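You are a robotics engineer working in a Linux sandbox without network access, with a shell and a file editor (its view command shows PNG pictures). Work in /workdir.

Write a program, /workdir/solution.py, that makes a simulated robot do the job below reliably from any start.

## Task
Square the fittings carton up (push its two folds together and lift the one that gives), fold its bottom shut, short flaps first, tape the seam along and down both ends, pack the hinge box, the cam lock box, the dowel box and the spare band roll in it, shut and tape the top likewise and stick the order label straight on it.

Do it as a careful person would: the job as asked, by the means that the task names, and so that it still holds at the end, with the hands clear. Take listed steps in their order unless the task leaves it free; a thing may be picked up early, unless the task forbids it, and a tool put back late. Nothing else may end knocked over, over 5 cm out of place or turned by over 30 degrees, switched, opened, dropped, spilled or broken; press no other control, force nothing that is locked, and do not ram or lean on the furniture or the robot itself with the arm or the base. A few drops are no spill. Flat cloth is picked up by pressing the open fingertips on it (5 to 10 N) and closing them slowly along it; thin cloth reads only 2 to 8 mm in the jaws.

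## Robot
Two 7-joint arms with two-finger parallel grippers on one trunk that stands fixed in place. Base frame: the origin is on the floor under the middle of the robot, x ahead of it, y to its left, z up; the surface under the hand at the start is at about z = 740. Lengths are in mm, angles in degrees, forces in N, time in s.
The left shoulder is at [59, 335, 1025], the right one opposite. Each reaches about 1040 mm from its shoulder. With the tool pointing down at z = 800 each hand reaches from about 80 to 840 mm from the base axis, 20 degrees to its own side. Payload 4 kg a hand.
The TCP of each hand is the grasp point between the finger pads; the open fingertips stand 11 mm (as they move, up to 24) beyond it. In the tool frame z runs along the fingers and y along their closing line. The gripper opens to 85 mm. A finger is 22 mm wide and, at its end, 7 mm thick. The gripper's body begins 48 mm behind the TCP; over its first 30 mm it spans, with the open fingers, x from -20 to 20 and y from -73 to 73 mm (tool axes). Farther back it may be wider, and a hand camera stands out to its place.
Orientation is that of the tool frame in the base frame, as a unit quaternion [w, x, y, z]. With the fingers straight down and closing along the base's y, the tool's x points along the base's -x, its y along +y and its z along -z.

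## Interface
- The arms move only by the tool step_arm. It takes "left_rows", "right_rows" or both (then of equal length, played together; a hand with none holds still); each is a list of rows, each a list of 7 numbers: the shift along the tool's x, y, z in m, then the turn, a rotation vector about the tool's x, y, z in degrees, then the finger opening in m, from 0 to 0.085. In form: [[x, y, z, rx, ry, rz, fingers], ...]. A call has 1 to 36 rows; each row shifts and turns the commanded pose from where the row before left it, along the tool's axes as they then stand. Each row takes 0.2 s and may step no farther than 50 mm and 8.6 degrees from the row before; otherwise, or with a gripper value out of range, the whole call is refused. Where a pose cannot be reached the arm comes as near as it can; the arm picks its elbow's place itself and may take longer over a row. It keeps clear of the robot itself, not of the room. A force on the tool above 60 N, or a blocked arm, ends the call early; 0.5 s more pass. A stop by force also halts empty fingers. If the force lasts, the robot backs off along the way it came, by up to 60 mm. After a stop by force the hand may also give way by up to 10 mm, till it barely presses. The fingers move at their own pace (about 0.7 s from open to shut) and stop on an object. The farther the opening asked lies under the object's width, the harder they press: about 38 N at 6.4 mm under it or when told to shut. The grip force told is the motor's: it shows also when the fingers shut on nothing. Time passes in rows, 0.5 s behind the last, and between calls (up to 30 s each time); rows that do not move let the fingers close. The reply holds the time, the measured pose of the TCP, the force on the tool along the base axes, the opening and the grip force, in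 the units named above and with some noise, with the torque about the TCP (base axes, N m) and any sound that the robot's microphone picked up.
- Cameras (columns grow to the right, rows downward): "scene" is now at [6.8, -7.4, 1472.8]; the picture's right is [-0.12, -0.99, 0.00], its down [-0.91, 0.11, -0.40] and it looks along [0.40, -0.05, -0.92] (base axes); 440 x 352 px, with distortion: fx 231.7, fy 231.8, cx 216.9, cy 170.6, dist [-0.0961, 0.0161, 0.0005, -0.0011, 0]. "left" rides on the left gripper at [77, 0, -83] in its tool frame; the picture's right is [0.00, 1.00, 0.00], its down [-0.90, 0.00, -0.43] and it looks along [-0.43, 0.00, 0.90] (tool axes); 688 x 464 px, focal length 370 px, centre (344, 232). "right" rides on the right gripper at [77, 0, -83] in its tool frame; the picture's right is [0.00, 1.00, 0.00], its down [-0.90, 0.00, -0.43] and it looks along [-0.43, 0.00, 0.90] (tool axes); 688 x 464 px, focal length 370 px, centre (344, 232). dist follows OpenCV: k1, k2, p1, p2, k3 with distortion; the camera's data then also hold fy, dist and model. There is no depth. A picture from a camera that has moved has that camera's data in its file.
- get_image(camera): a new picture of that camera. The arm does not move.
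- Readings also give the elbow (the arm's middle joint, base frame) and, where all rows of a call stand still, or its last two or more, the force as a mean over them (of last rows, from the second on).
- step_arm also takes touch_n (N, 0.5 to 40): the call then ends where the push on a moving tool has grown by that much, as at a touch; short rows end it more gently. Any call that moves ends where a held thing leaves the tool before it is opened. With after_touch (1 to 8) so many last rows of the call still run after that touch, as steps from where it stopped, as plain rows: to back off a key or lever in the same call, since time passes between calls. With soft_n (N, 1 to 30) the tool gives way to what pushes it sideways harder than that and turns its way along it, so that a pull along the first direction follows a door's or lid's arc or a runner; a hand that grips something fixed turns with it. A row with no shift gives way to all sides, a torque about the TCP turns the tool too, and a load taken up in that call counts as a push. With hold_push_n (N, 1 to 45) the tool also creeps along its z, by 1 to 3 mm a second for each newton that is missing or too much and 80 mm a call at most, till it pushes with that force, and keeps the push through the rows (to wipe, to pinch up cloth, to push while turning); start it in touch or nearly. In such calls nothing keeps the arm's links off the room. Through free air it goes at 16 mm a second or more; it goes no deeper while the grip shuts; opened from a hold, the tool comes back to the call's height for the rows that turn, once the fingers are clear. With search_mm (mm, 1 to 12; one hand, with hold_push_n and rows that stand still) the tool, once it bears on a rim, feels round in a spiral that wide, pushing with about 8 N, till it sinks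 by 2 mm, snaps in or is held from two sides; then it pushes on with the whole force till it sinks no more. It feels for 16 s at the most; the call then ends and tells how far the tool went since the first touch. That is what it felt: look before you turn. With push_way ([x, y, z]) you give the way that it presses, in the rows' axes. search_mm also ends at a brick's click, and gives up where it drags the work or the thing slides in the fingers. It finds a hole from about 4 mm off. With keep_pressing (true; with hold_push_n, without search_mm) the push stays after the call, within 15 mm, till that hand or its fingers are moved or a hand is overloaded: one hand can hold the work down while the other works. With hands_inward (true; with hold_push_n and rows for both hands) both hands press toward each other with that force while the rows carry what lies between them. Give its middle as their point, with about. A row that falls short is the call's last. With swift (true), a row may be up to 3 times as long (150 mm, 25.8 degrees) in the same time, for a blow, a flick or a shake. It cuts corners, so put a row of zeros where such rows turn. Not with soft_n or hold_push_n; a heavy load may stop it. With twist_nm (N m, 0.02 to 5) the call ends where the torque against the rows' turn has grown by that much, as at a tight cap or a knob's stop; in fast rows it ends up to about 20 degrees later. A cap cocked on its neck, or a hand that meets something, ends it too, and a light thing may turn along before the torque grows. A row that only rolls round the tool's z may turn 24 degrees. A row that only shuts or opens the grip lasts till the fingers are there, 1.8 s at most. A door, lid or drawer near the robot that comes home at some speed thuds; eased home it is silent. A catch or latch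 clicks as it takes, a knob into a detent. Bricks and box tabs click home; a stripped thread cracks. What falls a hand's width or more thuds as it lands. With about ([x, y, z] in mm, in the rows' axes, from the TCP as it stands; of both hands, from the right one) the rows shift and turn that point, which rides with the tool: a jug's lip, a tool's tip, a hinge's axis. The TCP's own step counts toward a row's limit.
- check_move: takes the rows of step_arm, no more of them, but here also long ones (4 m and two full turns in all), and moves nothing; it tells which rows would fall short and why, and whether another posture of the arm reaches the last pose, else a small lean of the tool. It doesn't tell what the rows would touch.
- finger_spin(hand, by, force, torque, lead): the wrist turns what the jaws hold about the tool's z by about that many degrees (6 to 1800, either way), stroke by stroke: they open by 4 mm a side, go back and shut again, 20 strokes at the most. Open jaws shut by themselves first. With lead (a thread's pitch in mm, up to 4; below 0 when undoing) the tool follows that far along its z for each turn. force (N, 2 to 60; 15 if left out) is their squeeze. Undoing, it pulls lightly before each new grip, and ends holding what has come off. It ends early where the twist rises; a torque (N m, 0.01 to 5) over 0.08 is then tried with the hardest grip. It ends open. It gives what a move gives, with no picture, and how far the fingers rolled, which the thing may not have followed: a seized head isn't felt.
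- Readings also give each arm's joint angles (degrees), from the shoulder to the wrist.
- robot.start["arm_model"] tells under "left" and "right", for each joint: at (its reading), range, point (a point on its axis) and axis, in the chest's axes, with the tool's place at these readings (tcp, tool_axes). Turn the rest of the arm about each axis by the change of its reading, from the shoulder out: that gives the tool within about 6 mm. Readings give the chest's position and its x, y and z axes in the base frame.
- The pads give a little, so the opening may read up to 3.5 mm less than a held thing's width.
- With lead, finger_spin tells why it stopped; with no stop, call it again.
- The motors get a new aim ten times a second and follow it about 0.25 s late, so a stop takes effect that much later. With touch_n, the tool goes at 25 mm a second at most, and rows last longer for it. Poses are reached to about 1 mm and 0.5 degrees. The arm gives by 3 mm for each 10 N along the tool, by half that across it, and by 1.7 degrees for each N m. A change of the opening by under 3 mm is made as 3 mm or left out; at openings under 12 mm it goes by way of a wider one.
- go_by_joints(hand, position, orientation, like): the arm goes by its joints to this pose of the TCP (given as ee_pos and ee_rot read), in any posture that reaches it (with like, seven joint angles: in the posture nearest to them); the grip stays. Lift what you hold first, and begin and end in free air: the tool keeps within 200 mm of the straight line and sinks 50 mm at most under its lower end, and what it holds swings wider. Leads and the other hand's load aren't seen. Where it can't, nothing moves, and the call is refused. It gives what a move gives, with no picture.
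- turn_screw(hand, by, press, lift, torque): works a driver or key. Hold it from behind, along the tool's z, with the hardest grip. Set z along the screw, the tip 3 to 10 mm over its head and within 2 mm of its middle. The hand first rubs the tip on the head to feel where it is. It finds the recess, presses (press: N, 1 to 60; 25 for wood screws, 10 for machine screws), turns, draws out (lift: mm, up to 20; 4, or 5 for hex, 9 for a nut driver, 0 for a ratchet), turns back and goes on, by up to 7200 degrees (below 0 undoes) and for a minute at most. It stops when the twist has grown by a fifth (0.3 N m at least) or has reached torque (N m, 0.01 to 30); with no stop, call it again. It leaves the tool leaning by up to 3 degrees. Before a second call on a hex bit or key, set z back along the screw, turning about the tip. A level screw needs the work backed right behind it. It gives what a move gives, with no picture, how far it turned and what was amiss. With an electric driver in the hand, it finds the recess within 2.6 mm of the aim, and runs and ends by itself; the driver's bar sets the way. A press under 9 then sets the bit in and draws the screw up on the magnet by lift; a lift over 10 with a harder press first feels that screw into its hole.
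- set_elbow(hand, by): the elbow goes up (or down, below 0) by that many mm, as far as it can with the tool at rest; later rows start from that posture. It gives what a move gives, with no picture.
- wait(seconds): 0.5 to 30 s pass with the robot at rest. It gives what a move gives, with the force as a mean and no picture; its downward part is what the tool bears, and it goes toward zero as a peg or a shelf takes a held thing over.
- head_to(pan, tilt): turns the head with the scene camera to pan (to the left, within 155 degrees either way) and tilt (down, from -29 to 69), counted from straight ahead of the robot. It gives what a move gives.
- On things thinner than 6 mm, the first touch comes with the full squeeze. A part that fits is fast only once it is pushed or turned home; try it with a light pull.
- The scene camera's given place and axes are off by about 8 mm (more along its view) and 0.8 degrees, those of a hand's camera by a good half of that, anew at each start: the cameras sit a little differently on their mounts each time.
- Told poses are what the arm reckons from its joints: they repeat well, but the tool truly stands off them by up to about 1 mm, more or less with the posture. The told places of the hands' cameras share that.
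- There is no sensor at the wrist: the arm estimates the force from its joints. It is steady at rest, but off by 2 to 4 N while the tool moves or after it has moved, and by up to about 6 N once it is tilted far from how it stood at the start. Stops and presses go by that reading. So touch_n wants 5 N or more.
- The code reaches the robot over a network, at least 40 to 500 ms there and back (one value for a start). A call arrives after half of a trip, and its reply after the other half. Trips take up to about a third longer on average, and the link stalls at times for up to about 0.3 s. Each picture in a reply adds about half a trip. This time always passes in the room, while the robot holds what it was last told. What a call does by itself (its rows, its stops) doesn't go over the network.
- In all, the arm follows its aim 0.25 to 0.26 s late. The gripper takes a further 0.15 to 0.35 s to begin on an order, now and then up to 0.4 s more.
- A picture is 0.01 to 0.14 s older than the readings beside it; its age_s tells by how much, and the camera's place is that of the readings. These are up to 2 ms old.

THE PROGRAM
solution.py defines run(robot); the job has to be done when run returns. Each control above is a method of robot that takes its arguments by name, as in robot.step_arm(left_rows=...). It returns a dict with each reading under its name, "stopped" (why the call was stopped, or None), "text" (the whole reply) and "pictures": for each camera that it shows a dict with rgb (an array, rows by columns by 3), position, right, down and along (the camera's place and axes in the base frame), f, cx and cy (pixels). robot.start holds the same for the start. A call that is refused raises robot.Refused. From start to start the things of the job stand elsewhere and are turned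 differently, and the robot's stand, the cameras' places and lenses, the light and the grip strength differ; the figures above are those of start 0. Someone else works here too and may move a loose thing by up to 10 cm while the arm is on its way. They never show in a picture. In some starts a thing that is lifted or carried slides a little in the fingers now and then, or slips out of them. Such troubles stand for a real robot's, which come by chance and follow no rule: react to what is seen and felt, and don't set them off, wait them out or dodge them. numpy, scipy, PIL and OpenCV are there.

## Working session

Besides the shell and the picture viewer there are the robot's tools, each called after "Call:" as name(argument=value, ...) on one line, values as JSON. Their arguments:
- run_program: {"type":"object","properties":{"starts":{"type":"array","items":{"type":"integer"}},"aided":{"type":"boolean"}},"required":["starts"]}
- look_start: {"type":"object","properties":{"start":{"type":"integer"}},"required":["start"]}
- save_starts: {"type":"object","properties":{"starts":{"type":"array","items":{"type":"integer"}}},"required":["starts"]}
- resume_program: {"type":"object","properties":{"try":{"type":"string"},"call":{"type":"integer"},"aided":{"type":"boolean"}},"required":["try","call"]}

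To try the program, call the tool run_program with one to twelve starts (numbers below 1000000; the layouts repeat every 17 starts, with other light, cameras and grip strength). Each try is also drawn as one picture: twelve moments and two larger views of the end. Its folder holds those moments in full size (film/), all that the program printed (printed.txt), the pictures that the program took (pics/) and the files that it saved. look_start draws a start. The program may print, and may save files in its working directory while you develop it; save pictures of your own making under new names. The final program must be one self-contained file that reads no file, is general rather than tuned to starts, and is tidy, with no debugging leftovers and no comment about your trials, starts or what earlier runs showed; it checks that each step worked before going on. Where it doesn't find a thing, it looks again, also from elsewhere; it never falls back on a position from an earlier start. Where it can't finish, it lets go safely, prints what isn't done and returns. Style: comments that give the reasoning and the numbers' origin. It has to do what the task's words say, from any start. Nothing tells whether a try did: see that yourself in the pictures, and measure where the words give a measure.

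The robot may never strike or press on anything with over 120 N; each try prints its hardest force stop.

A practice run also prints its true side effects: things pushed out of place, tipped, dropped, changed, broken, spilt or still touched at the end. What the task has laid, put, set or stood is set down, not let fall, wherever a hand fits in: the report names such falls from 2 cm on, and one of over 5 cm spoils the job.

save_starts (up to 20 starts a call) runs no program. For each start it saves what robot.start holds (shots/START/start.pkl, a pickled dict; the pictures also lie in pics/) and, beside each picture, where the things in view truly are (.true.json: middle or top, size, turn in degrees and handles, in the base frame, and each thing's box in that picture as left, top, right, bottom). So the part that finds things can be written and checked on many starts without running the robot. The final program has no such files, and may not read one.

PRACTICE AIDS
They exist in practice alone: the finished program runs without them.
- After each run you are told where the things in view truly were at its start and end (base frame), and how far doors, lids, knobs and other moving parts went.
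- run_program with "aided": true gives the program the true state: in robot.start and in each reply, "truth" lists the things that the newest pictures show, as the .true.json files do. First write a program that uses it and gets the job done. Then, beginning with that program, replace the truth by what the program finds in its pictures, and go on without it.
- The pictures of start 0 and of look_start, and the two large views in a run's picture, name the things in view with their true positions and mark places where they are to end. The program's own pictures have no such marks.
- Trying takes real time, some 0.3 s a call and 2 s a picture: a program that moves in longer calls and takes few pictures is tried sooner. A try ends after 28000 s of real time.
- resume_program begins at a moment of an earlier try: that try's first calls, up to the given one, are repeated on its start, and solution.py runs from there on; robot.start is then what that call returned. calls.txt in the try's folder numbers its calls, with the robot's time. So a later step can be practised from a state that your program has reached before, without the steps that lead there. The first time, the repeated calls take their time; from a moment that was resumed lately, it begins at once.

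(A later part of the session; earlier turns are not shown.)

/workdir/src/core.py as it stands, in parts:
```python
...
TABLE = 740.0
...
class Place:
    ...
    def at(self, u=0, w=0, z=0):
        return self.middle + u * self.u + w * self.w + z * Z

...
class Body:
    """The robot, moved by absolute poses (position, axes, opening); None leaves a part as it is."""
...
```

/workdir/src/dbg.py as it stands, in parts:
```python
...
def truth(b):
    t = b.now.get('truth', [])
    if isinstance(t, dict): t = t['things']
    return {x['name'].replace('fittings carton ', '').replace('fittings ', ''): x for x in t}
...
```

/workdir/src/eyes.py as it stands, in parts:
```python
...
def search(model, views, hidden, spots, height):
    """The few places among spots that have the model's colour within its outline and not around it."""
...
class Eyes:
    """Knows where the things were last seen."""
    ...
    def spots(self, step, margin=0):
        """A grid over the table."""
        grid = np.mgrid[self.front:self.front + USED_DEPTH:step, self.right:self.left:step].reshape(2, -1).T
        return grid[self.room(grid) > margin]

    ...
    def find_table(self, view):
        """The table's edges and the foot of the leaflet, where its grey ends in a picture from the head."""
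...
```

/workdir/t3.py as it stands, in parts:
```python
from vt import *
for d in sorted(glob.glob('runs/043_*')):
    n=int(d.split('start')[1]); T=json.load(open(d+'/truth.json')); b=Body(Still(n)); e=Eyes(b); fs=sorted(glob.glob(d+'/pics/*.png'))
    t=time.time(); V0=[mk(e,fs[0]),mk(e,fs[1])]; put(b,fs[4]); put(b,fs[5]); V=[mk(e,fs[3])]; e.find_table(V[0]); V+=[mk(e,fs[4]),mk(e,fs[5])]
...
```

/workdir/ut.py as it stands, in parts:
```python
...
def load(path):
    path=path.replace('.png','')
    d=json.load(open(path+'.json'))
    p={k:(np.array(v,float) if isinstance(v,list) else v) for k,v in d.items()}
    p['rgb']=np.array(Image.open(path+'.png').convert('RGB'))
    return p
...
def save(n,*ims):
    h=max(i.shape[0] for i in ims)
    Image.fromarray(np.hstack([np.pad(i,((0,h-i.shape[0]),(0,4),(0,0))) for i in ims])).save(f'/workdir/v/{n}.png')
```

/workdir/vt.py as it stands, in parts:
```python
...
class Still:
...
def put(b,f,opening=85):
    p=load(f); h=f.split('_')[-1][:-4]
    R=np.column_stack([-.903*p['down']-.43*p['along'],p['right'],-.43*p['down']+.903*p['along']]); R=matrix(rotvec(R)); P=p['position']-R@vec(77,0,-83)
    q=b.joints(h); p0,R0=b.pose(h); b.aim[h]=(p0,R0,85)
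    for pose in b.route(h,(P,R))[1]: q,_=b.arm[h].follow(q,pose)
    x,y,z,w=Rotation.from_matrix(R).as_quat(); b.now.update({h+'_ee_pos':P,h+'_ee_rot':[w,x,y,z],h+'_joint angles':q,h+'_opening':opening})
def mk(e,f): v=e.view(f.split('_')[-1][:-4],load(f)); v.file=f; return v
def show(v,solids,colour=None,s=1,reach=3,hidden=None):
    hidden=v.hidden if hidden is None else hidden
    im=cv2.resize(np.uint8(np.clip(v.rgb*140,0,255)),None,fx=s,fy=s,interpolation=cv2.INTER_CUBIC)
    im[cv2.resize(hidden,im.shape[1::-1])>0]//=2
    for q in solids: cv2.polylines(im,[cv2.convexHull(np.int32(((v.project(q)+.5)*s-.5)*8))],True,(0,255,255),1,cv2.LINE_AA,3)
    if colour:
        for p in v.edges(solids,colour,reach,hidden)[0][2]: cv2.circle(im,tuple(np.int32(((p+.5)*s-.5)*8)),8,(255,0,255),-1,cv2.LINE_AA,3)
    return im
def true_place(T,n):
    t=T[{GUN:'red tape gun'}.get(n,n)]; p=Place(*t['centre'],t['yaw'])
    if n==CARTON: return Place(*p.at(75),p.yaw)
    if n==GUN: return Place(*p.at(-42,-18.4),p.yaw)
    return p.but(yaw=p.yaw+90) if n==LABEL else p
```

```bash
cd /workdir; cat > t4.py <<'E'
from vt import *
ims=[]
for d in sorted(glob.glob('runs/043_*')):
    n=int(d.split('start')[1]); T=json.load(open(d+'/truth.json'))
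    b=Body(Still(n)); e=Eyes(b); fs=sorted(glob.glob(d+'/pics/*.png'))
    put(b,fs[4]); put(b,fs[5]); V=[mk(e,fs[3])]; e.find_table(V[0])
    q=true_place(T,CARTON); H=[v.hidden for v in V]
    ps=search(FLAT,V,H,e.spots(12),TABLE)
    print(n,[(*(p.middle-q.middle)[:2].round().tolist(),int(p.yaw-q.yaw)) for p in ps], [round(float(fit(FLAT,p,V,H)[2]),2) for p in ps+[q]])
    if n==4: save('a',show(V[0],FLAT.at(fit(FLAT,ps[0],V,H)[0]),'brown',4)[500:950,400:1100])
E
python3 t4.py
```

```text
0 [(5.0, -5.0, 0), (77.0, -137.0, 40), (29.0, -17.0, -10)] [0.92, 0.19, 0.82, 0.94]
1 [(15.0, 18.0, 3), (-105.0, -78.0, -57), (-9.0, 30.0, 13)] [0.9, 0.24, 0.61, 0.93]
12 [(-13.0, -14.0, 0), (-25.0, 10.0, 0), (-25.0, -98.0, 40)] [1.0, 1.0, 0.09, 1.0]
13 [(-11.0, -12.0, 5), (-95.0, 24.0, -95), (1.0, -120.0, -5)] [1.0, 0.4, 0.44, 1.0]
15 [(-2.0, -12.0, -3), (-14.0, -36.0, -3), (58.0, 48.0, -83)] [1.0, 0.55, 0.52, 1.0]
4 [(-84.0, -137.0, -7), (-84.0, -41.0, -7), (-84.0, 31.0, -7)] [0.31, 0.47, 0.31, 0.33]
8 [(10.0, 5.0, 2), (-26.0, 5.0, 12), (-14.0, -19.0, -8)] [0.87, 0.43, 0.43, 0.86]
9 [(14.0, 9.0, 4), (14.0, -87.0, 34), (38.0, 21.0, 14)] [1.0, 0.11, 0.95, 1.0]
```

View /workdir/v/a.png

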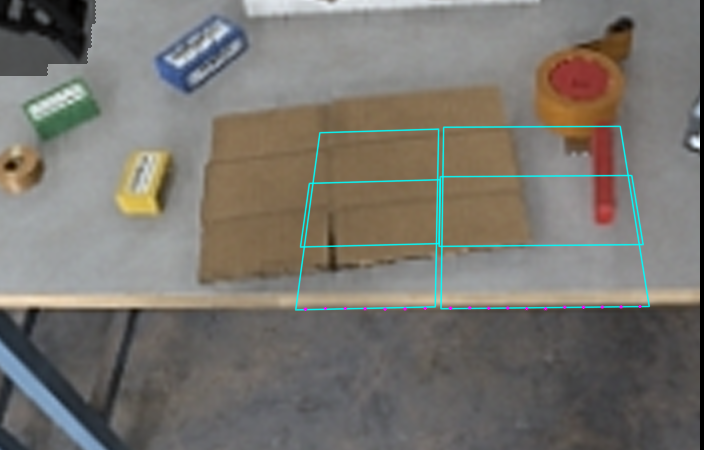

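```bash
cd /workdir && ls && wc -l src/*.py && cat src/core.py
```

```text
__pycache__
cs.py
dev
fake.py
feas.py
feas2.py
fit.py
fit2.py
kin.py
lab.py
last.sh
lay.py
lg.sh
m.py
mk.sh
pics
runs
see.sh
shots
solution.py
src
start0
summ.py
summ2.py
t1.py
t2.py
t3.py
t4.py
ut.py
v
vt.py
  365 src/core.py
   41 src/dbg.py
   18 src/e1.py
   21 src/e2.py
   20 src/e3.py
  386 src/eyes.py
   38 src/job0.py
   33 src/plan.py
  374 src/skills.py
 1296 total
import math
import re

import cv2
import numpy as np
from scipy.optimize import least_squares, minimize
from scipy.spatial.transform import Rotation

LEFT, RIGHT = 'left', 'right'
HANDS = (LEFT, RIGHT)
SIDE = {LEFT: 1, RIGHT: -1}
X, Y, Z = np.eye(3)
TABLE = 740.0


class Trouble(Exception):
    """A step did not work out."""


class Slipped(Trouble):
    """What a hand carried has left its fingers."""


def expect(good, what):
    if not good:
        raise Trouble(what)


# ---------------------------------------------------------------- geometry

def vec(*a):
    return np.array(a, float)


def norm(v):
    return float(np.linalg.norm(v))


def unit(v):
    return np.asarray(v, float) / norm(v)


def sin(a):
    return math.sin(math.radians(a))


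def cos(a):
    return math.cos(math.radians(a))


def wrap(a, period=360):
    return (a + period / 2) % period - period / 2


def heading(yaw):
    return vec(cos(yaw), sin(yaw), 0)


def yaw_of(v):
    return math.degrees(math.atan2(v[1], v[0]))


def turned(axis, angle):
    return Rotation.from_rotvec(unit(axis) * math.radians(angle)).as_matrix()


def rotvec(R):
    return Rotation.from_matrix(R).as_rotvec()


def matrix(rv):
    return Rotation.from_rotvec(rv).as_matrix()


def skew(vectors):
    """The matrices of the cross products with these vectors."""
    return np.tensordot(vectors, [[[0, 0, 0], [0, 0, -1], [0, 1, 0]], [[0, 0, 1], [0, 0, 0], [-1, 0, 0]],
                                  [[0, -1, 0], [1, 0, 0], [0, 0, 0]]], 1)


def frame(z, x):
    """Tool axes with the fingers along z and the camera on the side of x."""
    z = unit(z)
    x = unit(x - z * (z @ x))
    return np.column_stack([x, np.cross(z, x), z])


def leaning(way, angle):
    """Direction of fingers that point down and, by angle, toward way."""
    return -Z * cos(angle) + way * sin(angle)


def tip_length(opening):
    """How far the fingertips stand beyond the TCP; they swing on an arc."""
    return float(np.interp(opening, [0, 20, 40, 60, 85], [23, 23.5, 21.8, 18, 10.3]))


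def by_tip(point, R, opening=0):
    """The pose that has the middle between the fingertips at point."""
    return point - R[:, 2] * tip_length(opening), R, opening


def shifted(pose, by):
    return (pose[0] + by,) + tuple(pose[1:])


class Place:
    """A thing's middle and yaw; u runs along it and w across, to the left of u."""

    def __init__(self, x, y, z, yaw):
        self.middle, self.yaw = vec(x, y, z), yaw
        self.u, self.w = heading(yaw), heading(yaw + 90)

    def at(self, u=0, w=0, z=0):
        return self.middle + u * self.u + w * self.w + z * Z

    def but(self, z=None, yaw=None):
        return Place(*self.middle[:2], self.middle[2] if z is None else z, self.yaw if yaw is None else yaw)

    def toward(self, other, f):
        return Place(*self.middle + f * (other.middle - self.middle), self.yaw + f * (other.yaw - self.yaw))

    def facing(self, yaw):
        """The same place of a symmetric thing, with u as near to yaw as can be."""
        return self.but(yaw=yaw + wrap(self.yaw - yaw, 180))


# ---------------------------------------------------------------- the arms

UPPER_ARM, FOREARM, WRIST = 421.0, 315.0, 308.0     # by the arm model; the last is from the wrist's bend to the TCP
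END_MARGIN = vec(20, 15, 20, 6, 20, 12, 20)         # degrees that each joint should stay off its ends
NEAR, FAR = 250, 730    # wrist to shoulder, with the elbow at the ends of its range


class Arm:
    """Kinematics from the robot's own arm model, to choose poses that it can follow."""

    def __init__(self, model, chest):
        self.q0 = vec(*model['at'])
        self.limit, self.middle = np.max(model['range'], 1), np.mean(model['range'], 1)
        self.points = np.array(model['point']) + chest
        self.axes = np.array([unit(a) for a in model['axis']])
        self.cross = skew(self.axes)
        self.tcp = vec(*model['tcp']) + chest
        self.tool = matrix(rotvec(np.array(model['tool_axes']).T))
        self.shoulder = self.points[1]
        self.wall = -700        # y of the wall on the right

    def forward(self, q):
        R, t, points, axes = np.eye(3), np.zeros(3), [], []
        for p, a, K, d in zip(self.points, self.axes, self.cross, np.radians(q - self.q0)):
            points.append(R @ p + t)
            axes.append(R @ a)
            R = R @ (np.eye(3) + math.sin(d) * K + (1 - math.cos(d)) * K @ K)
            t = points[-1] - R @ p
        return R @ self.tcp + t, R @ self.tool, np.array(points), np.array(axes)

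    def _jacobian(self, q):
        p, R, points, axes = self.forward(q)
        return p, R, np.vstack([np.einsum('ijk,ik->ji', skew(axes), p - points) / 300, axes.T])

    def follow(self, q, pose):
        """The joints at pose and the miss in mm, if the arm goes there from q by the least joint motion, as it does."""
        for _ in range(12):
            p, R, J = self._jacobian(q)
            miss = np.r_[(pose[0] - p) / 300, rotvec(pose[1] @ R.T)]
            if norm(miss) < .005:
                break
            dq = J.T @ np.linalg.solve(J @ J.T + 1e-4 * np.eye(6), miss * min(1, .25 / norm(miss)))
            q = np.clip(q + np.degrees(dq), -self.limit + 2 * self.middle, self.limit)
        return q, 300 * norm(miss)

    def swivel(self, q):
        """How far the elbow is swung outward from straight up, about the line from shoulder to wrist."""
        points = self.forward(q)[2]
        line = unit(points[5] - points[1])
        up = unit(Z - line * line[2])
        elbow = points[3] - points[1]
        return math.degrees(math.atan2(elbow @ np.cross(up, line) * np.sign(self.shoulder[1]), elbow @ up))

    def postures(self, q):
        """Other joint angles for the same pose, with the elbow swung either way."""
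        pose, first = self.forward(q)[:2], np.linalg.svd(self._jacobian(q)[2])[2][-1]
        for way in (first, -first):
            other = q
            for _ in range(5):
                free = np.linalg.svd(self._jacobian(other)[2])[2][-1]
                way = free * np.sign(free @ way)
                other, miss = self.follow(other + 20 * way, pose)
                if miss > 2 or (abs(other - self.middle) > self.limit - self.middle - 3).any():
                    break
                yield other

    def strain(self, q, poses):
        """How badly the arm follows the poses from q: misses, joints near their ends, the elbow inward or low."""
        worst = 0
        for pose in poses:
            q, miss = self.follow(q, pose)
            ends = np.maximum(0, abs(q - self.middle) - (self.limit - self.middle - END_MARGIN))
            swivel = self.swivel(q)
            wall = max(0, self.wall + 90 - self.forward(q)[2][:, 1].min())
            worst = max(worst, max(0, miss - 2) + (ends ** 2).sum() / 15 + (wall / 8) ** 2
                        + (max(0, 5 - swivel) / 10) ** 2 + (max(0, swivel - 50) / 20) ** 2)
        return worst

    def room(self, *poses):
        """The least margin of the poses in mm: to the wrist's reach, and at 4 mm a degree to the end of its bend."""
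        margins = []
        for p, R, *_ in poses:
            out = p - WRIST * R[:, 2] - self.shoulder
            d = np.clip(norm(out), NEAR, FAR)
            elbow = math.acos((FOREARM ** 2 + d * d - UPPER_ARM ** 2) / (2 * FOREARM * d))
            bend = math.degrees(math.acos(unit(out) @ R[:, 2]) - .8 * elbow)
            margins += [FAR - norm(out), norm(out) - NEAR - 20, 4 * (self.limit[5] - bend)]
        return min(margins)

    def within_reach(self, pose):
        """The pose, shifted toward or away from the shoulder as far as it needs."""
        out = unit(pose[0] - WRIST * pose[1][:, 2] - self.shoulder)
        tries = [shifted(pose, d * out) for d in (0, -15, 15, -30, 30, -50, 50, -75, 75, -100)]
        return max(tries, key=lambda t: min(self.room(t), 15))


class Body:
    """The robot, moved by absolute poses (position, axes, opening); None leaves a part as it is."""

    def __init__(self, robot):
        self.robot, self.now = robot, dict(robot.start)
        chest = vec(*self.now['chest position'])
        self.arm = {h: Arm(self.now['arm_model'][h], chest) for h in HANDS}
        self.aim = {h: (*self.pose(h), min(85, self.opening(h))) for h in HANDS}
        self.carrying = set()
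        self.heard = ''

    def call(self, name, **arguments):
        try:
            reply = getattr(self.robot, name)(**arguments)
        except self.robot.Refused as refusal:
            raise Trouble(f'the robot refused {name}: {refusal}')
        self.now.update(reply)
        self.heard += ' '.join(re.findall('heard:(.*)', reply['text']))
        return reply

    def pose(self, hand):
        w, x, y, z = self.now[hand + '_ee_rot']
        return vec(*self.now[hand + '_ee_pos']), Rotation.from_quat([x, y, z, w]).as_matrix()

    def opening(self, hand):
        return self.now[hand + '_opening']

    def joints(self, hand):
        return vec(*self.now[hand + '_joint angles'])

    def force(self, hand):
        return vec(*self.now[hand + '_wrist_force'])

    def lag(self, hand):
        """How far the tool is held off its aim: about 0.7 mm per newton, and less noisy than the force."""
        return self.pose(hand)[0] - self.aim[hand][0]

    def wait(self, seconds):
        self.call('wait', seconds=seconds)

    def _rows(self, ways, mm, deg):
        """Cuts ways of equal length into steps of at most mm and deg."""
        rows, last = [], dict(self.aim)
        for goals in zip(*ways.values()):
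            legs, n = {}, 1
            for h, goal in zip(ways, goals):
                new = tuple(a if b is None else b for a, b in zip(last[h], (*goal, None, None)))
                shift, turn = new[0] - last[h][0], rotvec(last[h][1].T @ new[1])
                n = max(n, math.ceil(max(norm(shift) / mm, math.degrees(norm(turn)) / deg) - 1e-6))
                legs[h], last[h] = (last[h], shift, turn, new[2]), new
            rows += [{h: (old[0] + shift * k / n, old[1] @ matrix(turn * k / n), opening)
                      for h, (old, shift, turn, opening) in legs.items()} for k in range(1, n + 1)]
        return rows

    def move(self, mm=40, deg=7, rest=1, touch=None, **ways):
        """Moves the named hands together through a pose or a list of poses each.

        Returns whether it ended at a touch."""
        ways = {h: way if isinstance(way, list) else [way] for h, way in ways.items()}
        rows = self._rows(ways, mm, deg)
        rows += rows[-1:] * rest
        stops = 0
        while rows:
            before, batch = dict(self.aim), {h + '_rows': [] for h in rows[0]}
            for row in rows[:36]:
                for h, (p, R, opening) in row.items():
                    p0, R0, _ = self.aim[h]
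                    step = [*R0.T @ (p - p0) / 1000, *np.degrees(rotvec(R0.T @ R)), opening / 1000]
                    batch[h + '_rows'].append([float(v) for v in step])
                    self.aim[h] = row[h]
            stop = self.call('step_arm', **batch, **({'touch_n': touch} if touch else {}))['stopped']
            if not stop:
                rows = rows[36:]
                continue
            # Any stop sets the aims of both hands to where they are.
            self.aim = {h: (*self.pose(h), self.aim[h][2]) for h in HANDS}
            if touch and 'as much as was asked' in stop:
                return True
            expect('left the tool' in stop and stops < 4, stop)
            if any(h + ' hand' in stop for h in self.carrying):
                raise Slipped('it slipped out of the fingers')
            # Two fingertips that only rested on card count as a grip too: go on from there.
            stops += 1
            done = re.search(r'row (\d+)', stop)
            rows = [{**before, **row} for row in rows[min(int(done[1]) if done else len(rows), len(rows), 36) - 1:]]
            rows = self._rows({h: [rows[0][h]] for h in HANDS}, mm, deg) + rows[1:]
        for h in ways:
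            if norm(self.lag(h)) > 24:
                self.aim[h] = (*self.pose(h), self.aim[h][2])
                raise Trouble(f'the {h} hand did not get where it was sent')
        return False

    def shift(self, opening=None, mm=40, rest=1, **shifts):
        ways = {h: (self.aim[h][0] + by, None, opening) for h, by in shifts.items()}
        return self.move(mm=mm, rest=rest, **ways)

    def grip(self, hand, opening):
        self.move(rest=3, **{hand: (None, None, opening)})

    def route(self, hand, goal):
        """The strain and the poses of a way to goal through free air, rolling the way round that suits the wrist."""
        arm, (p0, R0, _) = self.arm[hand], self.aim[hand]
        axis = np.cross(R0[:, 2], goal[1][:, 2])
        tilt = axis / (norm(axis) + 1e-9) * math.atan2(norm(axis), R0[:, 2] @ goal[1][:, 2])
        roll = yaw_of(((matrix(tilt) @ R0).T @ goal[1])[:, 0])
        routes = []
        for r in (roll, roll - math.copysign(360, roll)):
            way = [arm.within_reach((p0 + f * (goal[0] - p0), matrix(f * tilt) @ R0 @ turned(Z, f * r), *goal[2:]))
                   for f in np.arange(1, 8) / 8] + [goal]
            routes.append((arm.strain(self.joints(hand), way) + abs(r) / 100, way))
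            if routes[0][0] < 4:
                break
        return min(routes, key=lambda route: route[0])

    def settle(self, hand, poses):
        """In free air: swings the elbow to where the arm follows these poses best, if that gains anything."""
        arm, q = self.arm[hand], self.joints(hand)
        now = arm.strain(q, poses)
        if now < 2:
            return
        strain, best = min(((arm.strain(other, poses) + norm(other - q) / 100, other) for other in arm.postures(q)),
                           key=lambda option: option[0], default=(now, q))
        if strain < now - 1:
            p, R, _ = self.aim[hand]
            try:
                self.call('go_by_joints', hand=hand, position=p.tolist(), like=best.tolist(),
                          orientation=np.roll(Rotation.from_matrix(R).as_quat(), 1).tolist())
            except Trouble:
                pass        # the arm then finds a posture as it goes

    def fly(self, **goals):
        """Takes each hand through free air to a pose, or to the first of a list, ready for the rest of it."""
        goals = {h: goal if isinstance(goal, list) else [goal] for h, goal in goals.items()}
        ways = {}
        for h, poses in goals.items():
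            strain, ways[h] = self.route(h, poses[0])
            if strain > 12:
                self.settle(h, ways[h])
        self.move(mm=48, deg=8.4, rest=2, **ways)
        for h, poses in goals.items():
            self.settle(h, poses)
            self.aim[h] = (*self.pose(h), self.aim[h][2])       # relative rows add up small errors
```

```bash
cd /workdir && cat src/eyes.py
```

```text
# ---------------------------------------------------------------- seeing

def block(u, w, z):
    """The corners of a box, from its three spans."""
    return np.array([(a, b, c) for a in u for b in w for c in z], float)


def drum(u, w, radius, z):
    return np.array([(u + radius * cos(a), w + radius * sin(a), c) for c in z for a in range(0, 360, 15)])


# With the table balanced to grey, a colour is told by a = (R - G) / sum and b = (G - B) / sum, which shade
# leaves alone. Each has a test on a, b and the brightness over the table's, and a mix of R, G and B that falls
# off at its edge.
COLOURS = {
    'brown': (lambda a, b, v: (a > .03) & (b > .045) & (a < 1.7 * b), (1, 0, -1)),
    'orange': (lambda a, b, v: (a + b > .22) & (a > .1), (1, 0, -1)),
    'blue': (lambda a, b, v: (a + b < -.13) & (b < -.05), (-1, 0, 1)),
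    'green': (lambda a, b, v: (a < -.06) & (b > .01), (-1, 1, 0)),
    'yellow': (lambda a, b, v: (b > .12) & (a < .5 * b) & (a > -.02), (0, 1, -1)),
    'white': (lambda a, b, v: (v > 1.16) & (a + b < .04), (1, 0, 0)),
}


class Model:
    """A thing's looks: convex solids of one colour about its middle, which may hang on further
    values with a likely spread. It looks the same again after turning by period."""

    def __init__(self, colour, solids, period=180, values=(), spread=()):
        self.colour, self.period, self.values, self.spread = colour, period, vec(*values), vec(*spread)
        self.solids = solids if callable(solids) else lambda: solids

    def at(self, place, values=None):
        axes = np.array([place.u, place.w, Z])
        return [place.middle + s @ axes for s in self.solids(*(self.values if values is None else values))]


class View:
    """A picture and its camera; error is how that camera is shifted (mm) and turned (degrees) on its mount."""

    def __init__(self, name, picture, error):
        self.name, self.error = name, error
        self.rgb = np.asarray(picture['rgb'], np.float32)
        self.position = vec(*picture['position'])
        self.axes = np.array([picture[k] for k in ('right', 'down', 'along')], float)
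        self.focal = vec(picture['f'], picture.get('fy', picture['f']))
        self.centre, self.lens = vec(picture['cx'], picture['cy']), picture.get('dist')
        self.hidden = np.zeros(self.rgb.shape[:2], np.uint8)
        self.masks = {}

    def local(self, points):
        return ((points - self.position) @ self.axes.T - self.error[:3]) @ matrix(np.radians(self.error[3:]))

    def project(self, points):
        local = self.local(points)
        p = np.clip(local[..., :2] / np.maximum(local[..., 2:], 5), -20, 20)
        if self.lens is not None:
            k1, k2, p1, p2, k3 = self.lens
            r = np.minimum((p * p).sum(-1, keepdims=True), 2.5)
            p = p * (1 + r * (k1 + r * (k2 + r * k3)) + 2 * p @ [[p2], [p1]]) + r * (p2, p1)
        return self.centre + self.focal * p

    def read(self, image, pixels, outside=0):
        """The image's values at these pixels."""
        flat = pixels.reshape(-1, 2).astype(np.float32)
        flat = np.pad(flat, ((0, 256 - len(flat) % 256), (0, 0))).reshape(-1, 256, 2)
        values = cv2.remap(image, flat, None, cv2.INTER_LINEAR, borderValue=(outside,) * 3)
        return values.reshape(-1, *image.shape[2:])[:pixels.size // 2].reshape(pixels.shape[:-1] + image.shape[2:])

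    def draw(self, solids, grow=0):
        mask = np.zeros_like(self.hidden)
        for solid in solids:
            if self.local(solid)[:, 2].min() > 5:
                cv2.fillConvexPoly(mask, cv2.convexHull(np.int32(self.project(solid) * 8)), 1, shift=3)
        return cv2.dilate(mask, np.ones((2 * grow + 1,) * 2, np.uint8))

    def mask(self, colour):
        if colour not in self.masks:
            r, g, b = np.moveaxis(cv2.GaussianBlur(self.rgb, (0, 0), .7), 2, 0)
            total = r + g + b + .05
            self.masks[colour] = np.float32(COLOURS[colour][0]((r - g) / total, (g - b) / total, total / 3))
        return self.masks[colour]

    def edges(self, solids, colour, reach, hidden):
        """Looks for the solids' outline, up to reach mm off where they would show.

        Returns for each find its two corners and share between them, the pixel and the normal;
        and how many places were looked at."""
        ends, shares, normals, first = [], [], [], 0
        for solid in solids:
            pixels = self.project(solid)
            hull = cv2.convexHull(np.float32(pixels), returnPoints=False)[:, 0]
            for i, j in zip(hull, np.roll(hull, -1)):
                side = pixels[j] - pixels[i]
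                n = min(int(norm(side) / 5 + .6), 150)
                ends += [(first + i, first + j)] * n
                shares += [(k + .5) / n for k in range(n)]
                normals += [vec(side[1], -side[0]) / max(norm(side), 1)] * n
            first += len(solid)
        ends, shares, normals = np.reshape(ends, (-1, 2)).astype(int), vec(*shares)[:, None], np.reshape(normals, (-1, 2))
        corners = np.vstack(solids)
        points = corners[ends[:, 0]] * (1 - shares) + corners[ends[:, 1]] * shares
        pixels = self.project(points)
        depth = np.maximum(self.local(points)[:, 2], 40)
        span = np.maximum(reach * self.focal[0] / depth, 1.5)[:, None]
        keep = (self.read(self.draw(solids), pixels + 2 * normals) == 0) & (self.read(hidden, pixels, 1) == 0)
        ends, shares, normals, pixels, span = (a[keep] for a in (ends, shares, normals, pixels, span))
        steps = np.arange(-1 * math.ceil(span.max(initial=2)) - 3, span.max(initial=2) + 3.1, .5)
        lines = pixels[:, None] + steps[:, None] * normals[:, None]
        level = self.read(self.rgb @ np.float32(COLOURS[colour][1]), lines)
        inside, covered = self.read(self.mask(colour), lines), self.read(hidden, lines, 1)
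        # Four samples are two pixels: about the cameras' blur.
        fall = sum(np.roll(level, k, 1) - np.roll(level, -k, 1) for k in (1, 2, 3, 4)) / 4
        likely = np.maximum(np.roll(inside, 3, 1), np.roll(inside, 6, 1)) > .4
        likely &= (np.roll(covered, -4, 1) == 0) & (abs(steps) <= span) & (fall > .06)
        likely &= (fall >= np.roll(fall, 1, 1)) & (fall >= np.roll(fall, -1, 1))
        best = np.argmax(likely * fall * (1 - .4 * abs(steps) / span), 1)
        rows = np.flatnonzero(likely[np.arange(len(best)), best])
        before, peak, after = (fall[rows, best[rows] + k] for k in (-1, 0, 1))
        off = steps[best[rows]] + .25 * (after - before) / (2 * peak - before - after + 1e-6)
        return (ends[rows], shares[rows], pixels[rows] + off[:, None] * normals[rows], normals[rows]), len(best)


def search(model, views, hidden, spots, height):
    """The few places among spots that have the model's colour within its outline and not around it."""
    solids = model.solids(*model.values)
    rims = [(s + np.roll(s, k, 0)) / 2 for s in solids for k in ((0, 1, 2, 4) if len(s) <= 8 else (0,))]
    middles = [s.mean(0) for s in solids for _ in ((0, 1, 2, 4) if len(s) <= 8 else (0,))]
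    inner = np.vstack([m + (r - m) * .85 for r, m in zip(rims, middles)])
    outer = np.vstack([r + 14 * (r - m) * (1, 1, 0) / (np.linalg.norm((r - m)[:, :2], axis=1, keepdims=True) + 1)
                       for r, m in zip(rims, middles)])
    points = np.vstack([inner[::len(inner) // 48 + 1], outer[::len(outer) // 48 + 1]])
    kernel = np.ones((7, 7), np.uint8)
    maps = [(cv2.morphologyEx(v.mask(model.colour), cv2.MORPH_CLOSE, kernel) * 2 - 1) * (1 - h) for v, h in zip(views, hidden)]
    spots = np.c_[spots, np.full(len(spots), height)]
    spots = spots[sum(v.read(cv2.dilate(m, kernel, iterations=3), v.project(spots)) > 0 for v, m in zip(views, maps)) > 0]
    weights = np.repeat([1, -.9], len(points) // 2)
    found = []
    for yaw in -np.arange(0, model.period, 10 if len(spots) else 360):
        placed = spots[:, None] + points @ turned(Z, yaw).T
        scores = sum(v.read(m, v.project(placed)) @ weights for v, m in zip(views, maps))
        found += [(scores[k], Place(*spots[k], yaw)) for k in np.argsort(-scores)[:6]]
    places = []
    for _, place in sorted(found, key=lambda f: -f[0]):
        if all(norm(place.middle - p.middle) > 25 or abs(wrap(place.yaw - p.yaw, model.period)) > 25 for p in places):
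            places.append(place)
    return places[:3]


def fit(model, place, views, hidden, errors=(), reaches=(14, 8, 4, 3), loose=(100, 100, 40)):
    """Draws the model onto its edges in the views; errors are those of cameras, to be found along with it.

    Returns the place, the model's values, and which share of the outline was found, of how many looks."""
    n = 3 + len(model.values)
    x = np.concatenate([place.middle[:2], [place.yaw], model.values, *errors])
    # The cameras are told to be some 5 mm and 0.5 degrees off.
    prior = np.concatenate([x[:n], np.zeros(6 * len(errors))])
    spread = np.concatenate([loose, model.spread, *[[5, 5, 5, .5, .5, .5]] * len(errors)])

    def solids(x):
        for k, error in enumerate(errors):
            error[:] = x[n + 6 * k:][:6]
        return model.at(Place(x[0], x[1], place.middle[2], x[2]), x[3:n])

    def misses(x, finds):
        corners = np.vstack(solids(x))
        return np.concatenate([((v.project(corners[ends[:, 0]] * (1 - share) + corners[ends[:, 1]] * share) - pixel)
                                * normal).sum(1) for v, ((ends, share, pixel, normal), _) in zip(views, finds)])

    for reach in reaches:
        finds = [v.edges(solids(x), model.colour, reach, h) for v, h in zip(views, hidden)]
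        for scale in (reach / 3, reach / 5):
            weight = 1 / np.sqrt(1 + (misses(x, finds) / scale) ** 2) / 2
            x = least_squares(lambda x: np.r_[misses(x, finds) * weight, (x - prior) / spread], x,
                              x_scale=spread, method='lm', max_nfev=3 * len(x) + 3).x
    looks = sum(count for _, count in finds)
    share = (abs(misses(x, finds)) < 1.5).sum() / max(looks, 1)
    return Place(x[0], x[1], place.middle[2], x[2]), x[3:n], share, looks


def robot_solids(body):
    """Rough shapes of both arms, for what they hide."""
    solids = []
    for h in HANDS:
        (p, R), half = body.pose(h), body.opening(h) / 2
        parts = [block((-54, 40), (-60, 60), (-135, -50)), block((40, 97), (-47, 47), (-167, -84))]
        for s in (-1, 1):
            parts += [block((-13, 13), (s * half, s * (half + 11)), (-28, tip_length(2 * half) + 1)),
                      block((-15, 15), (s * (half + 2), s * (42 + .75 * half)), (-52, -26))]
        solids += [p + part @ R.T for part in parts]
        joints = [*body.arm[h].forward(body.joints(h))[2][[1, 3, 5]], p - 130 * R[:, 2]]
        ball = block((-42, 42), (-42, 42), (-42, 42))
        solids += [a + f * (b - a) + ball for a, b in zip(joints, joints[1:]) for f in np.linspace(0, 1, 9)]
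    return solids


# ---------------------------------------------------------------- the things

# Measured on the carton: 220 x 150 x 96 inside, of 3 mm board, with flaps of 75.
HALF_LENGTH, HALF_WIDTH, HALF_HEIGHT = 113.0, 78.0, 49.5      # outside, shut
SHORT_HINGE, LONG_HINGE = 44.5, 48.0      # from the middle of the walls
FLAP = 75.0
FOLD = 186.5        # from the middle of the flat carton
ON_SIDE, ON_FLAPS, ON_BOTTOM = TABLE + 78.5, TABLE + 124, TABLE + 49.5    # height of the walls' middle
FLOOR = TABLE + 6.5     # inside, on the short bottom flaps

CARTON, GUN, LABEL = 'carton', 'tape gun', 'order label'
GOODS = {'hinge box': ('blue', (110, 55, 35)), 'cam lock box': ('green', (80, 50, 30)),
         'dowel box': ('yellow', (70, 45, 32)), 'spare band roll': ('brown', (55, 55, 22))}


def sheet(u, w, z):
    """A rectangle whose two ends along u lie at the two heights."""
    return np.array([(a, b, c) for a, c in zip(u, z) for b in w], float)


def good_model(colour, size):
    if size[0] == size[1]:
        return Model(colour, [drum(0, 0, size[0] / 2, (0, size[2]))], period=10)
    return Model(colour, [block((-size[0] / 2, size[0] / 2), (-size[1] / 2, size[1] / 2), (0, size[2]))])


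def carton_model(height, short=0, long=0, other_end=0):
    """The squared carton. Its values are how far the corners are off square, and the angles of the short and
    long flaps on top; on its side, that is the end toward the robot."""
    def solids(shear, *angles):
        parts = [block((-HALF_LENGTH, HALF_LENGTH), (-HALF_WIDTH, HALF_WIDTH), (-LONG_HINGE, LONG_HINGE))]
        for end, four in ((1, angles), (-1, [0] * 4 * (other_end == 0))):
            for out, angle in zip((X, -X, Y, -Y), four):
                half, across, hinge = (HALF_LENGTH, HALF_WIDTH, SHORT_HINGE) if out[0] else (HALF_WIDTH, HALF_LENGTH, LONG_HINGE)
                root, way = half * out + end * hinge * Z, end * cos(angle) * Z - sin(angle) * out
                parts.append(np.array([root + r * way + s * (across - 5) * np.cross(Z, out) for r in (0, FLAP + 1) for s in (-1, 1)]))
        axes = np.array([X, sin(shear) * X + cos(shear) * Y, Z])
        if height == ON_SIDE:
            axes = axes @ np.array([X, Z, -Y])
        return [part @ axes for part in parts]

    spread = [1 if a == 90 else 12 if a else 4 for a in (short, short, long, long)]
    return Model('brown', solids, 180 if height != ON_SIDE else 360, (0, short, short, long, long), (.5 if other_end else 4, *spread))


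# The upper layer of the flat carton: the back wall, and the left wall that rises to it.
FLAT = Model('brown', [sheet((-35, FOLD), (-48, 48), (12.5, 12.5)), sheet((-32, FOLD - 4), (-124.5, 124.5), (12.5, 12.5)),
                       sheet((-FOLD, -35), (-44, 44), (7, 12)), sheet((4 - FOLD, -38), (-122, 122), (7, 12))])
# The gun lies on its side plate, with u toward its nose and its origin where it is gripped: roll and handle.
GUN_MODEL = Model('orange', [drum(80.5, 27, 54, (7, 55)), block((-108.5, 21), (-10.5, 10.5), (16, 43))], period=360)
# The label juts out toward -u from its liner, which helps to find it.
LABEL_HEIGHT = TABLE + 75
LABEL_MODEL = Model('white', [sheet((-45, 45), (-30, 30), (0, 0))])
LINER_MODEL = Model('white', [sheet((-45, 45), (-30, 30), (0, 0)), sheet((4, 95), (-50, 50), (0, 0))], period=360)

SCENE = 'scene'
USED_DEPTH = 540    # of the table; what lies farther back is out of reach


def eye_pose(eye, target, side):
    """The pose that has the hand's camera at eye, looking at target from that side of the hand."""
    along = unit(target - eye)
    up = unit(side - along * (side @ along))
    R = frame(.9 * along + .43 * up, .9 * up - .43 * along)
    return eye - R @ vec(77, 0, -83), R, 85


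class Eyes:
    """Knows where the things were last seen."""

    def __init__(self, body):
        self.body = body
        self.error = {camera: np.zeros(6) for camera in (SCENE, *HANDS)}
        # Until the table is seen: the part of it that lies under the hands.
        self.front, self.right, self.left, self.leaflet = 430, -400, 400, [(720, -400), (720, 400)]
        self.tint = {}
        self.model = {CARTON: FLAT, GUN: GUN_MODEL, LABEL: LINER_MODEL, **{n: good_model(*GOODS[n]) for n in GOODS}}
        self.place, self.values = {}, {}

    def room(self, points):
        """How far these points lie from the table's edges and in front of the leaflet, whichever is less."""
        x, y = points[..., 0], points[..., 1]
        (x0, y0), (x1, y1) = self.leaflet
        beside = np.maximum(0, np.maximum(y0 - y, y - y1))
        ahead = np.interp(y, (y0, y1), (x0, x1)) - x
        leaflet = np.where(beside > 0, np.hypot(beside, np.maximum(ahead, 0)), ahead)
        return np.min([x - self.front, self.front + USED_DEPTH - x, y - self.right, self.left - y, leaflet], 0)

    def leaflet_solid(self):
        """It leans back from its foot."""
        return np.array([(x + back, y, TABLE + up) for x, y in self.leaflet for back, up in ((0, 0), (95, 265), (130, 0))])

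    def spots(self, step, margin=0):
        """A grid over the table."""
        grid = np.mgrid[self.front:self.front + USED_DEPTH:step, self.right:self.left:step].reshape(2, -1).T
        return grid[self.room(grid) > margin]

    def view(self, camera, picture=None):
        """A picture in which the table is a grey of 1 and the robot is masked."""
        view = View(camera, picture or self.body.call('get_image', camera=camera)['pictures'][camera], self.error[camera])
        view.hidden = view.draw(robot_solids(self.body), 3 if camera == SCENE else 10)
        spots = self.spots(15, 20)
        pixels = view.project(np.c_[spots, np.full(len(spots), TABLE)])
        colours = view.read(view.rgb, pixels)[view.read(view.hidden, pixels, 1) == 0] + 1
        tints = colours / colours.mean(1, keepdims=True)
        known = self.tint.get(camera)
        # The light is warm, so the bare table is at most a tenth redder than it is blue.
        grey = abs(tints - (vec(1.06, 1, .94) if known is None else known)).max(1) < (.11 if known is None else .05)
        grey &= colours.mean(1) > 50
        if grey.sum() > 30:
            self.tint.setdefault(camera, np.median(tints[grey], 0))
        level = np.median(colours[grey].mean(1)) if grey.sum() > 30 else 130
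        view.rgb = view.rgb / np.float32(level * self.tint.get(camera, 1))
        return view

    def find_table(self, view):
        """The table's edges and the foot of the leaflet, where its grey ends in a picture from the head."""
        xs, ys = np.arange(150, 1200, 4), np.arange(-900, 900, 4)
        pixels = view.project(np.stack([*np.meshgrid(xs, ys, indexing='ij'), np.full((len(xs), len(ys)), TABLE)], -1))
        rgb, shown = view.read(view.rgb, pixels), view.read(view.hidden, pixels, 1) == 0

        def largest(mask):
            mask = cv2.morphologyEx(np.uint8(mask & shown), cv2.MORPH_OPEN, np.ones((3, 3), np.uint8))
            count, labels, sizes, _ = cv2.connectedComponentsWithStats(mask, connectivity=4)
            expect(count > 1 and sizes[1:, 4].max() > 1500, 'the table is not in sight')
            return labels == 1 + np.argmax(sizes[1:, 4])

        grey = (np.ptp(rgb, axis=2) < .1) & (abs(rgb.mean(2) - 1.05) < .25)
        card = (view.read(view.mask('brown'), pixels) > .5) & (rgb.mean(2) > .65)
        table = grey & largest(cv2.dilate(np.uint8(card), np.ones((5, 5), np.uint8)) | grey)
        rows, columns = np.flatnonzero(table.sum(1) > 100), np.flatnonzero(table.sum(0) > 25)
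        self.front, self.right, self.left = xs[rows[0]], ys[columns[0]], ys[columns[-1]]
        middle = abs(ys - (self.left + self.right) / 2) < 330
        white = largest((rgb.mean(2) > 1.3) & middle & (xs > self.front + 250)[:, None])
        # The leaflet's foot is the near side of what is white; it is 420 wide.
        first = np.argmax(white, 0)
        foot = np.flatnonzero(white.any(0) & (first < np.percentile(first[white.any(0)], 30) + 25))
        slope = np.median((first[foot[20:]] - first[foot[:-20]]) / (foot[20:] - foot[:-20]))
        x, y = np.median(xs[first[foot]] - slope * ys[foot]), np.median(ys[foot])
        self.leaflet = [(x + slope * end, end) for end in (y - 215, y + 215)]
        self.body.arm[RIGHT].wall = self.right - 145    # the room's wall runs that far from the table

    def covers(self, name, view):
        """What hides the thing in this view, or could be taken for it."""
        solids = [self.leaflet_solid()] if name != CARTON else []
        for other, place in self.place.items():
            alike = {self.model[name].colour, self.model[other].colour} <= {'brown', 'orange'}
            nearer = other == CARTON and name in self.place and (
                norm((place.middle - view.position)[:2]) < norm((self.place[name].middle - view.position)[:2]))
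            if other != name and (alike or nearer):
                solids += self.model[other].at(place, self.values.get(other))
        return view.hidden | view.draw(solids, 1 if view.name == SCENE else 3)

    def match(self, name, model, height, views, near=None):
        """The best fit of a model in the views, tried first where it was: its share of the outline, place and values."""
        hidden = [self.covers(name, v) for v in views]

        def fitted(place):
            place, values, share, looks = fit(model, place.but(z=height), views, hidden)
            if model is LINER_MODEL:
                place, _, share, looks = fit(LABEL_MODEL, place, views, hidden, reaches=(4, 3))
            return share * min(1, looks / (12 if len(views) == 1 and views[0].name == SCENE else 30)), place, values

        best = fitted(near) if near else (0, None, None)
        if best[0] < .7:
            spots = self.spots(12 if name == CARTON else 7)
            best = max([best] + [fitted(place) for place in search(model, views, hidden, spots, height)], key=lambda f: f[0])
        return best

    def see(self, name, views):
        """Notes where the thing is, if the views show it."""
        last = self.place.get(name)
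        height = last.middle[2] if last else LABEL_HEIGHT if name == LABEL else TABLE
        share, place, values = self.match(name, self.model[name], height, views, last)
        if share > .5:
            self.place[name], self.values[name] = place.facing(last.yaw) if last and name == CARTON else place, values
        return share > .5

    def calibrate(self, views):
        """Finds how the cameras sit on their mounts: that must make the flat carton fit all views at once."""
        hidden = [v.hidden for v in views]
        place, _, share, _ = fit(FLAT, self.place[CARTON], views, hidden, list(self.error.values()), (25, 14, 8, 4, 3, 3))
        if share > .75:
            self.place[CARTON] = place
        else:
            for error in self.error.values():
                error[:] = 0
        return share > .75
```

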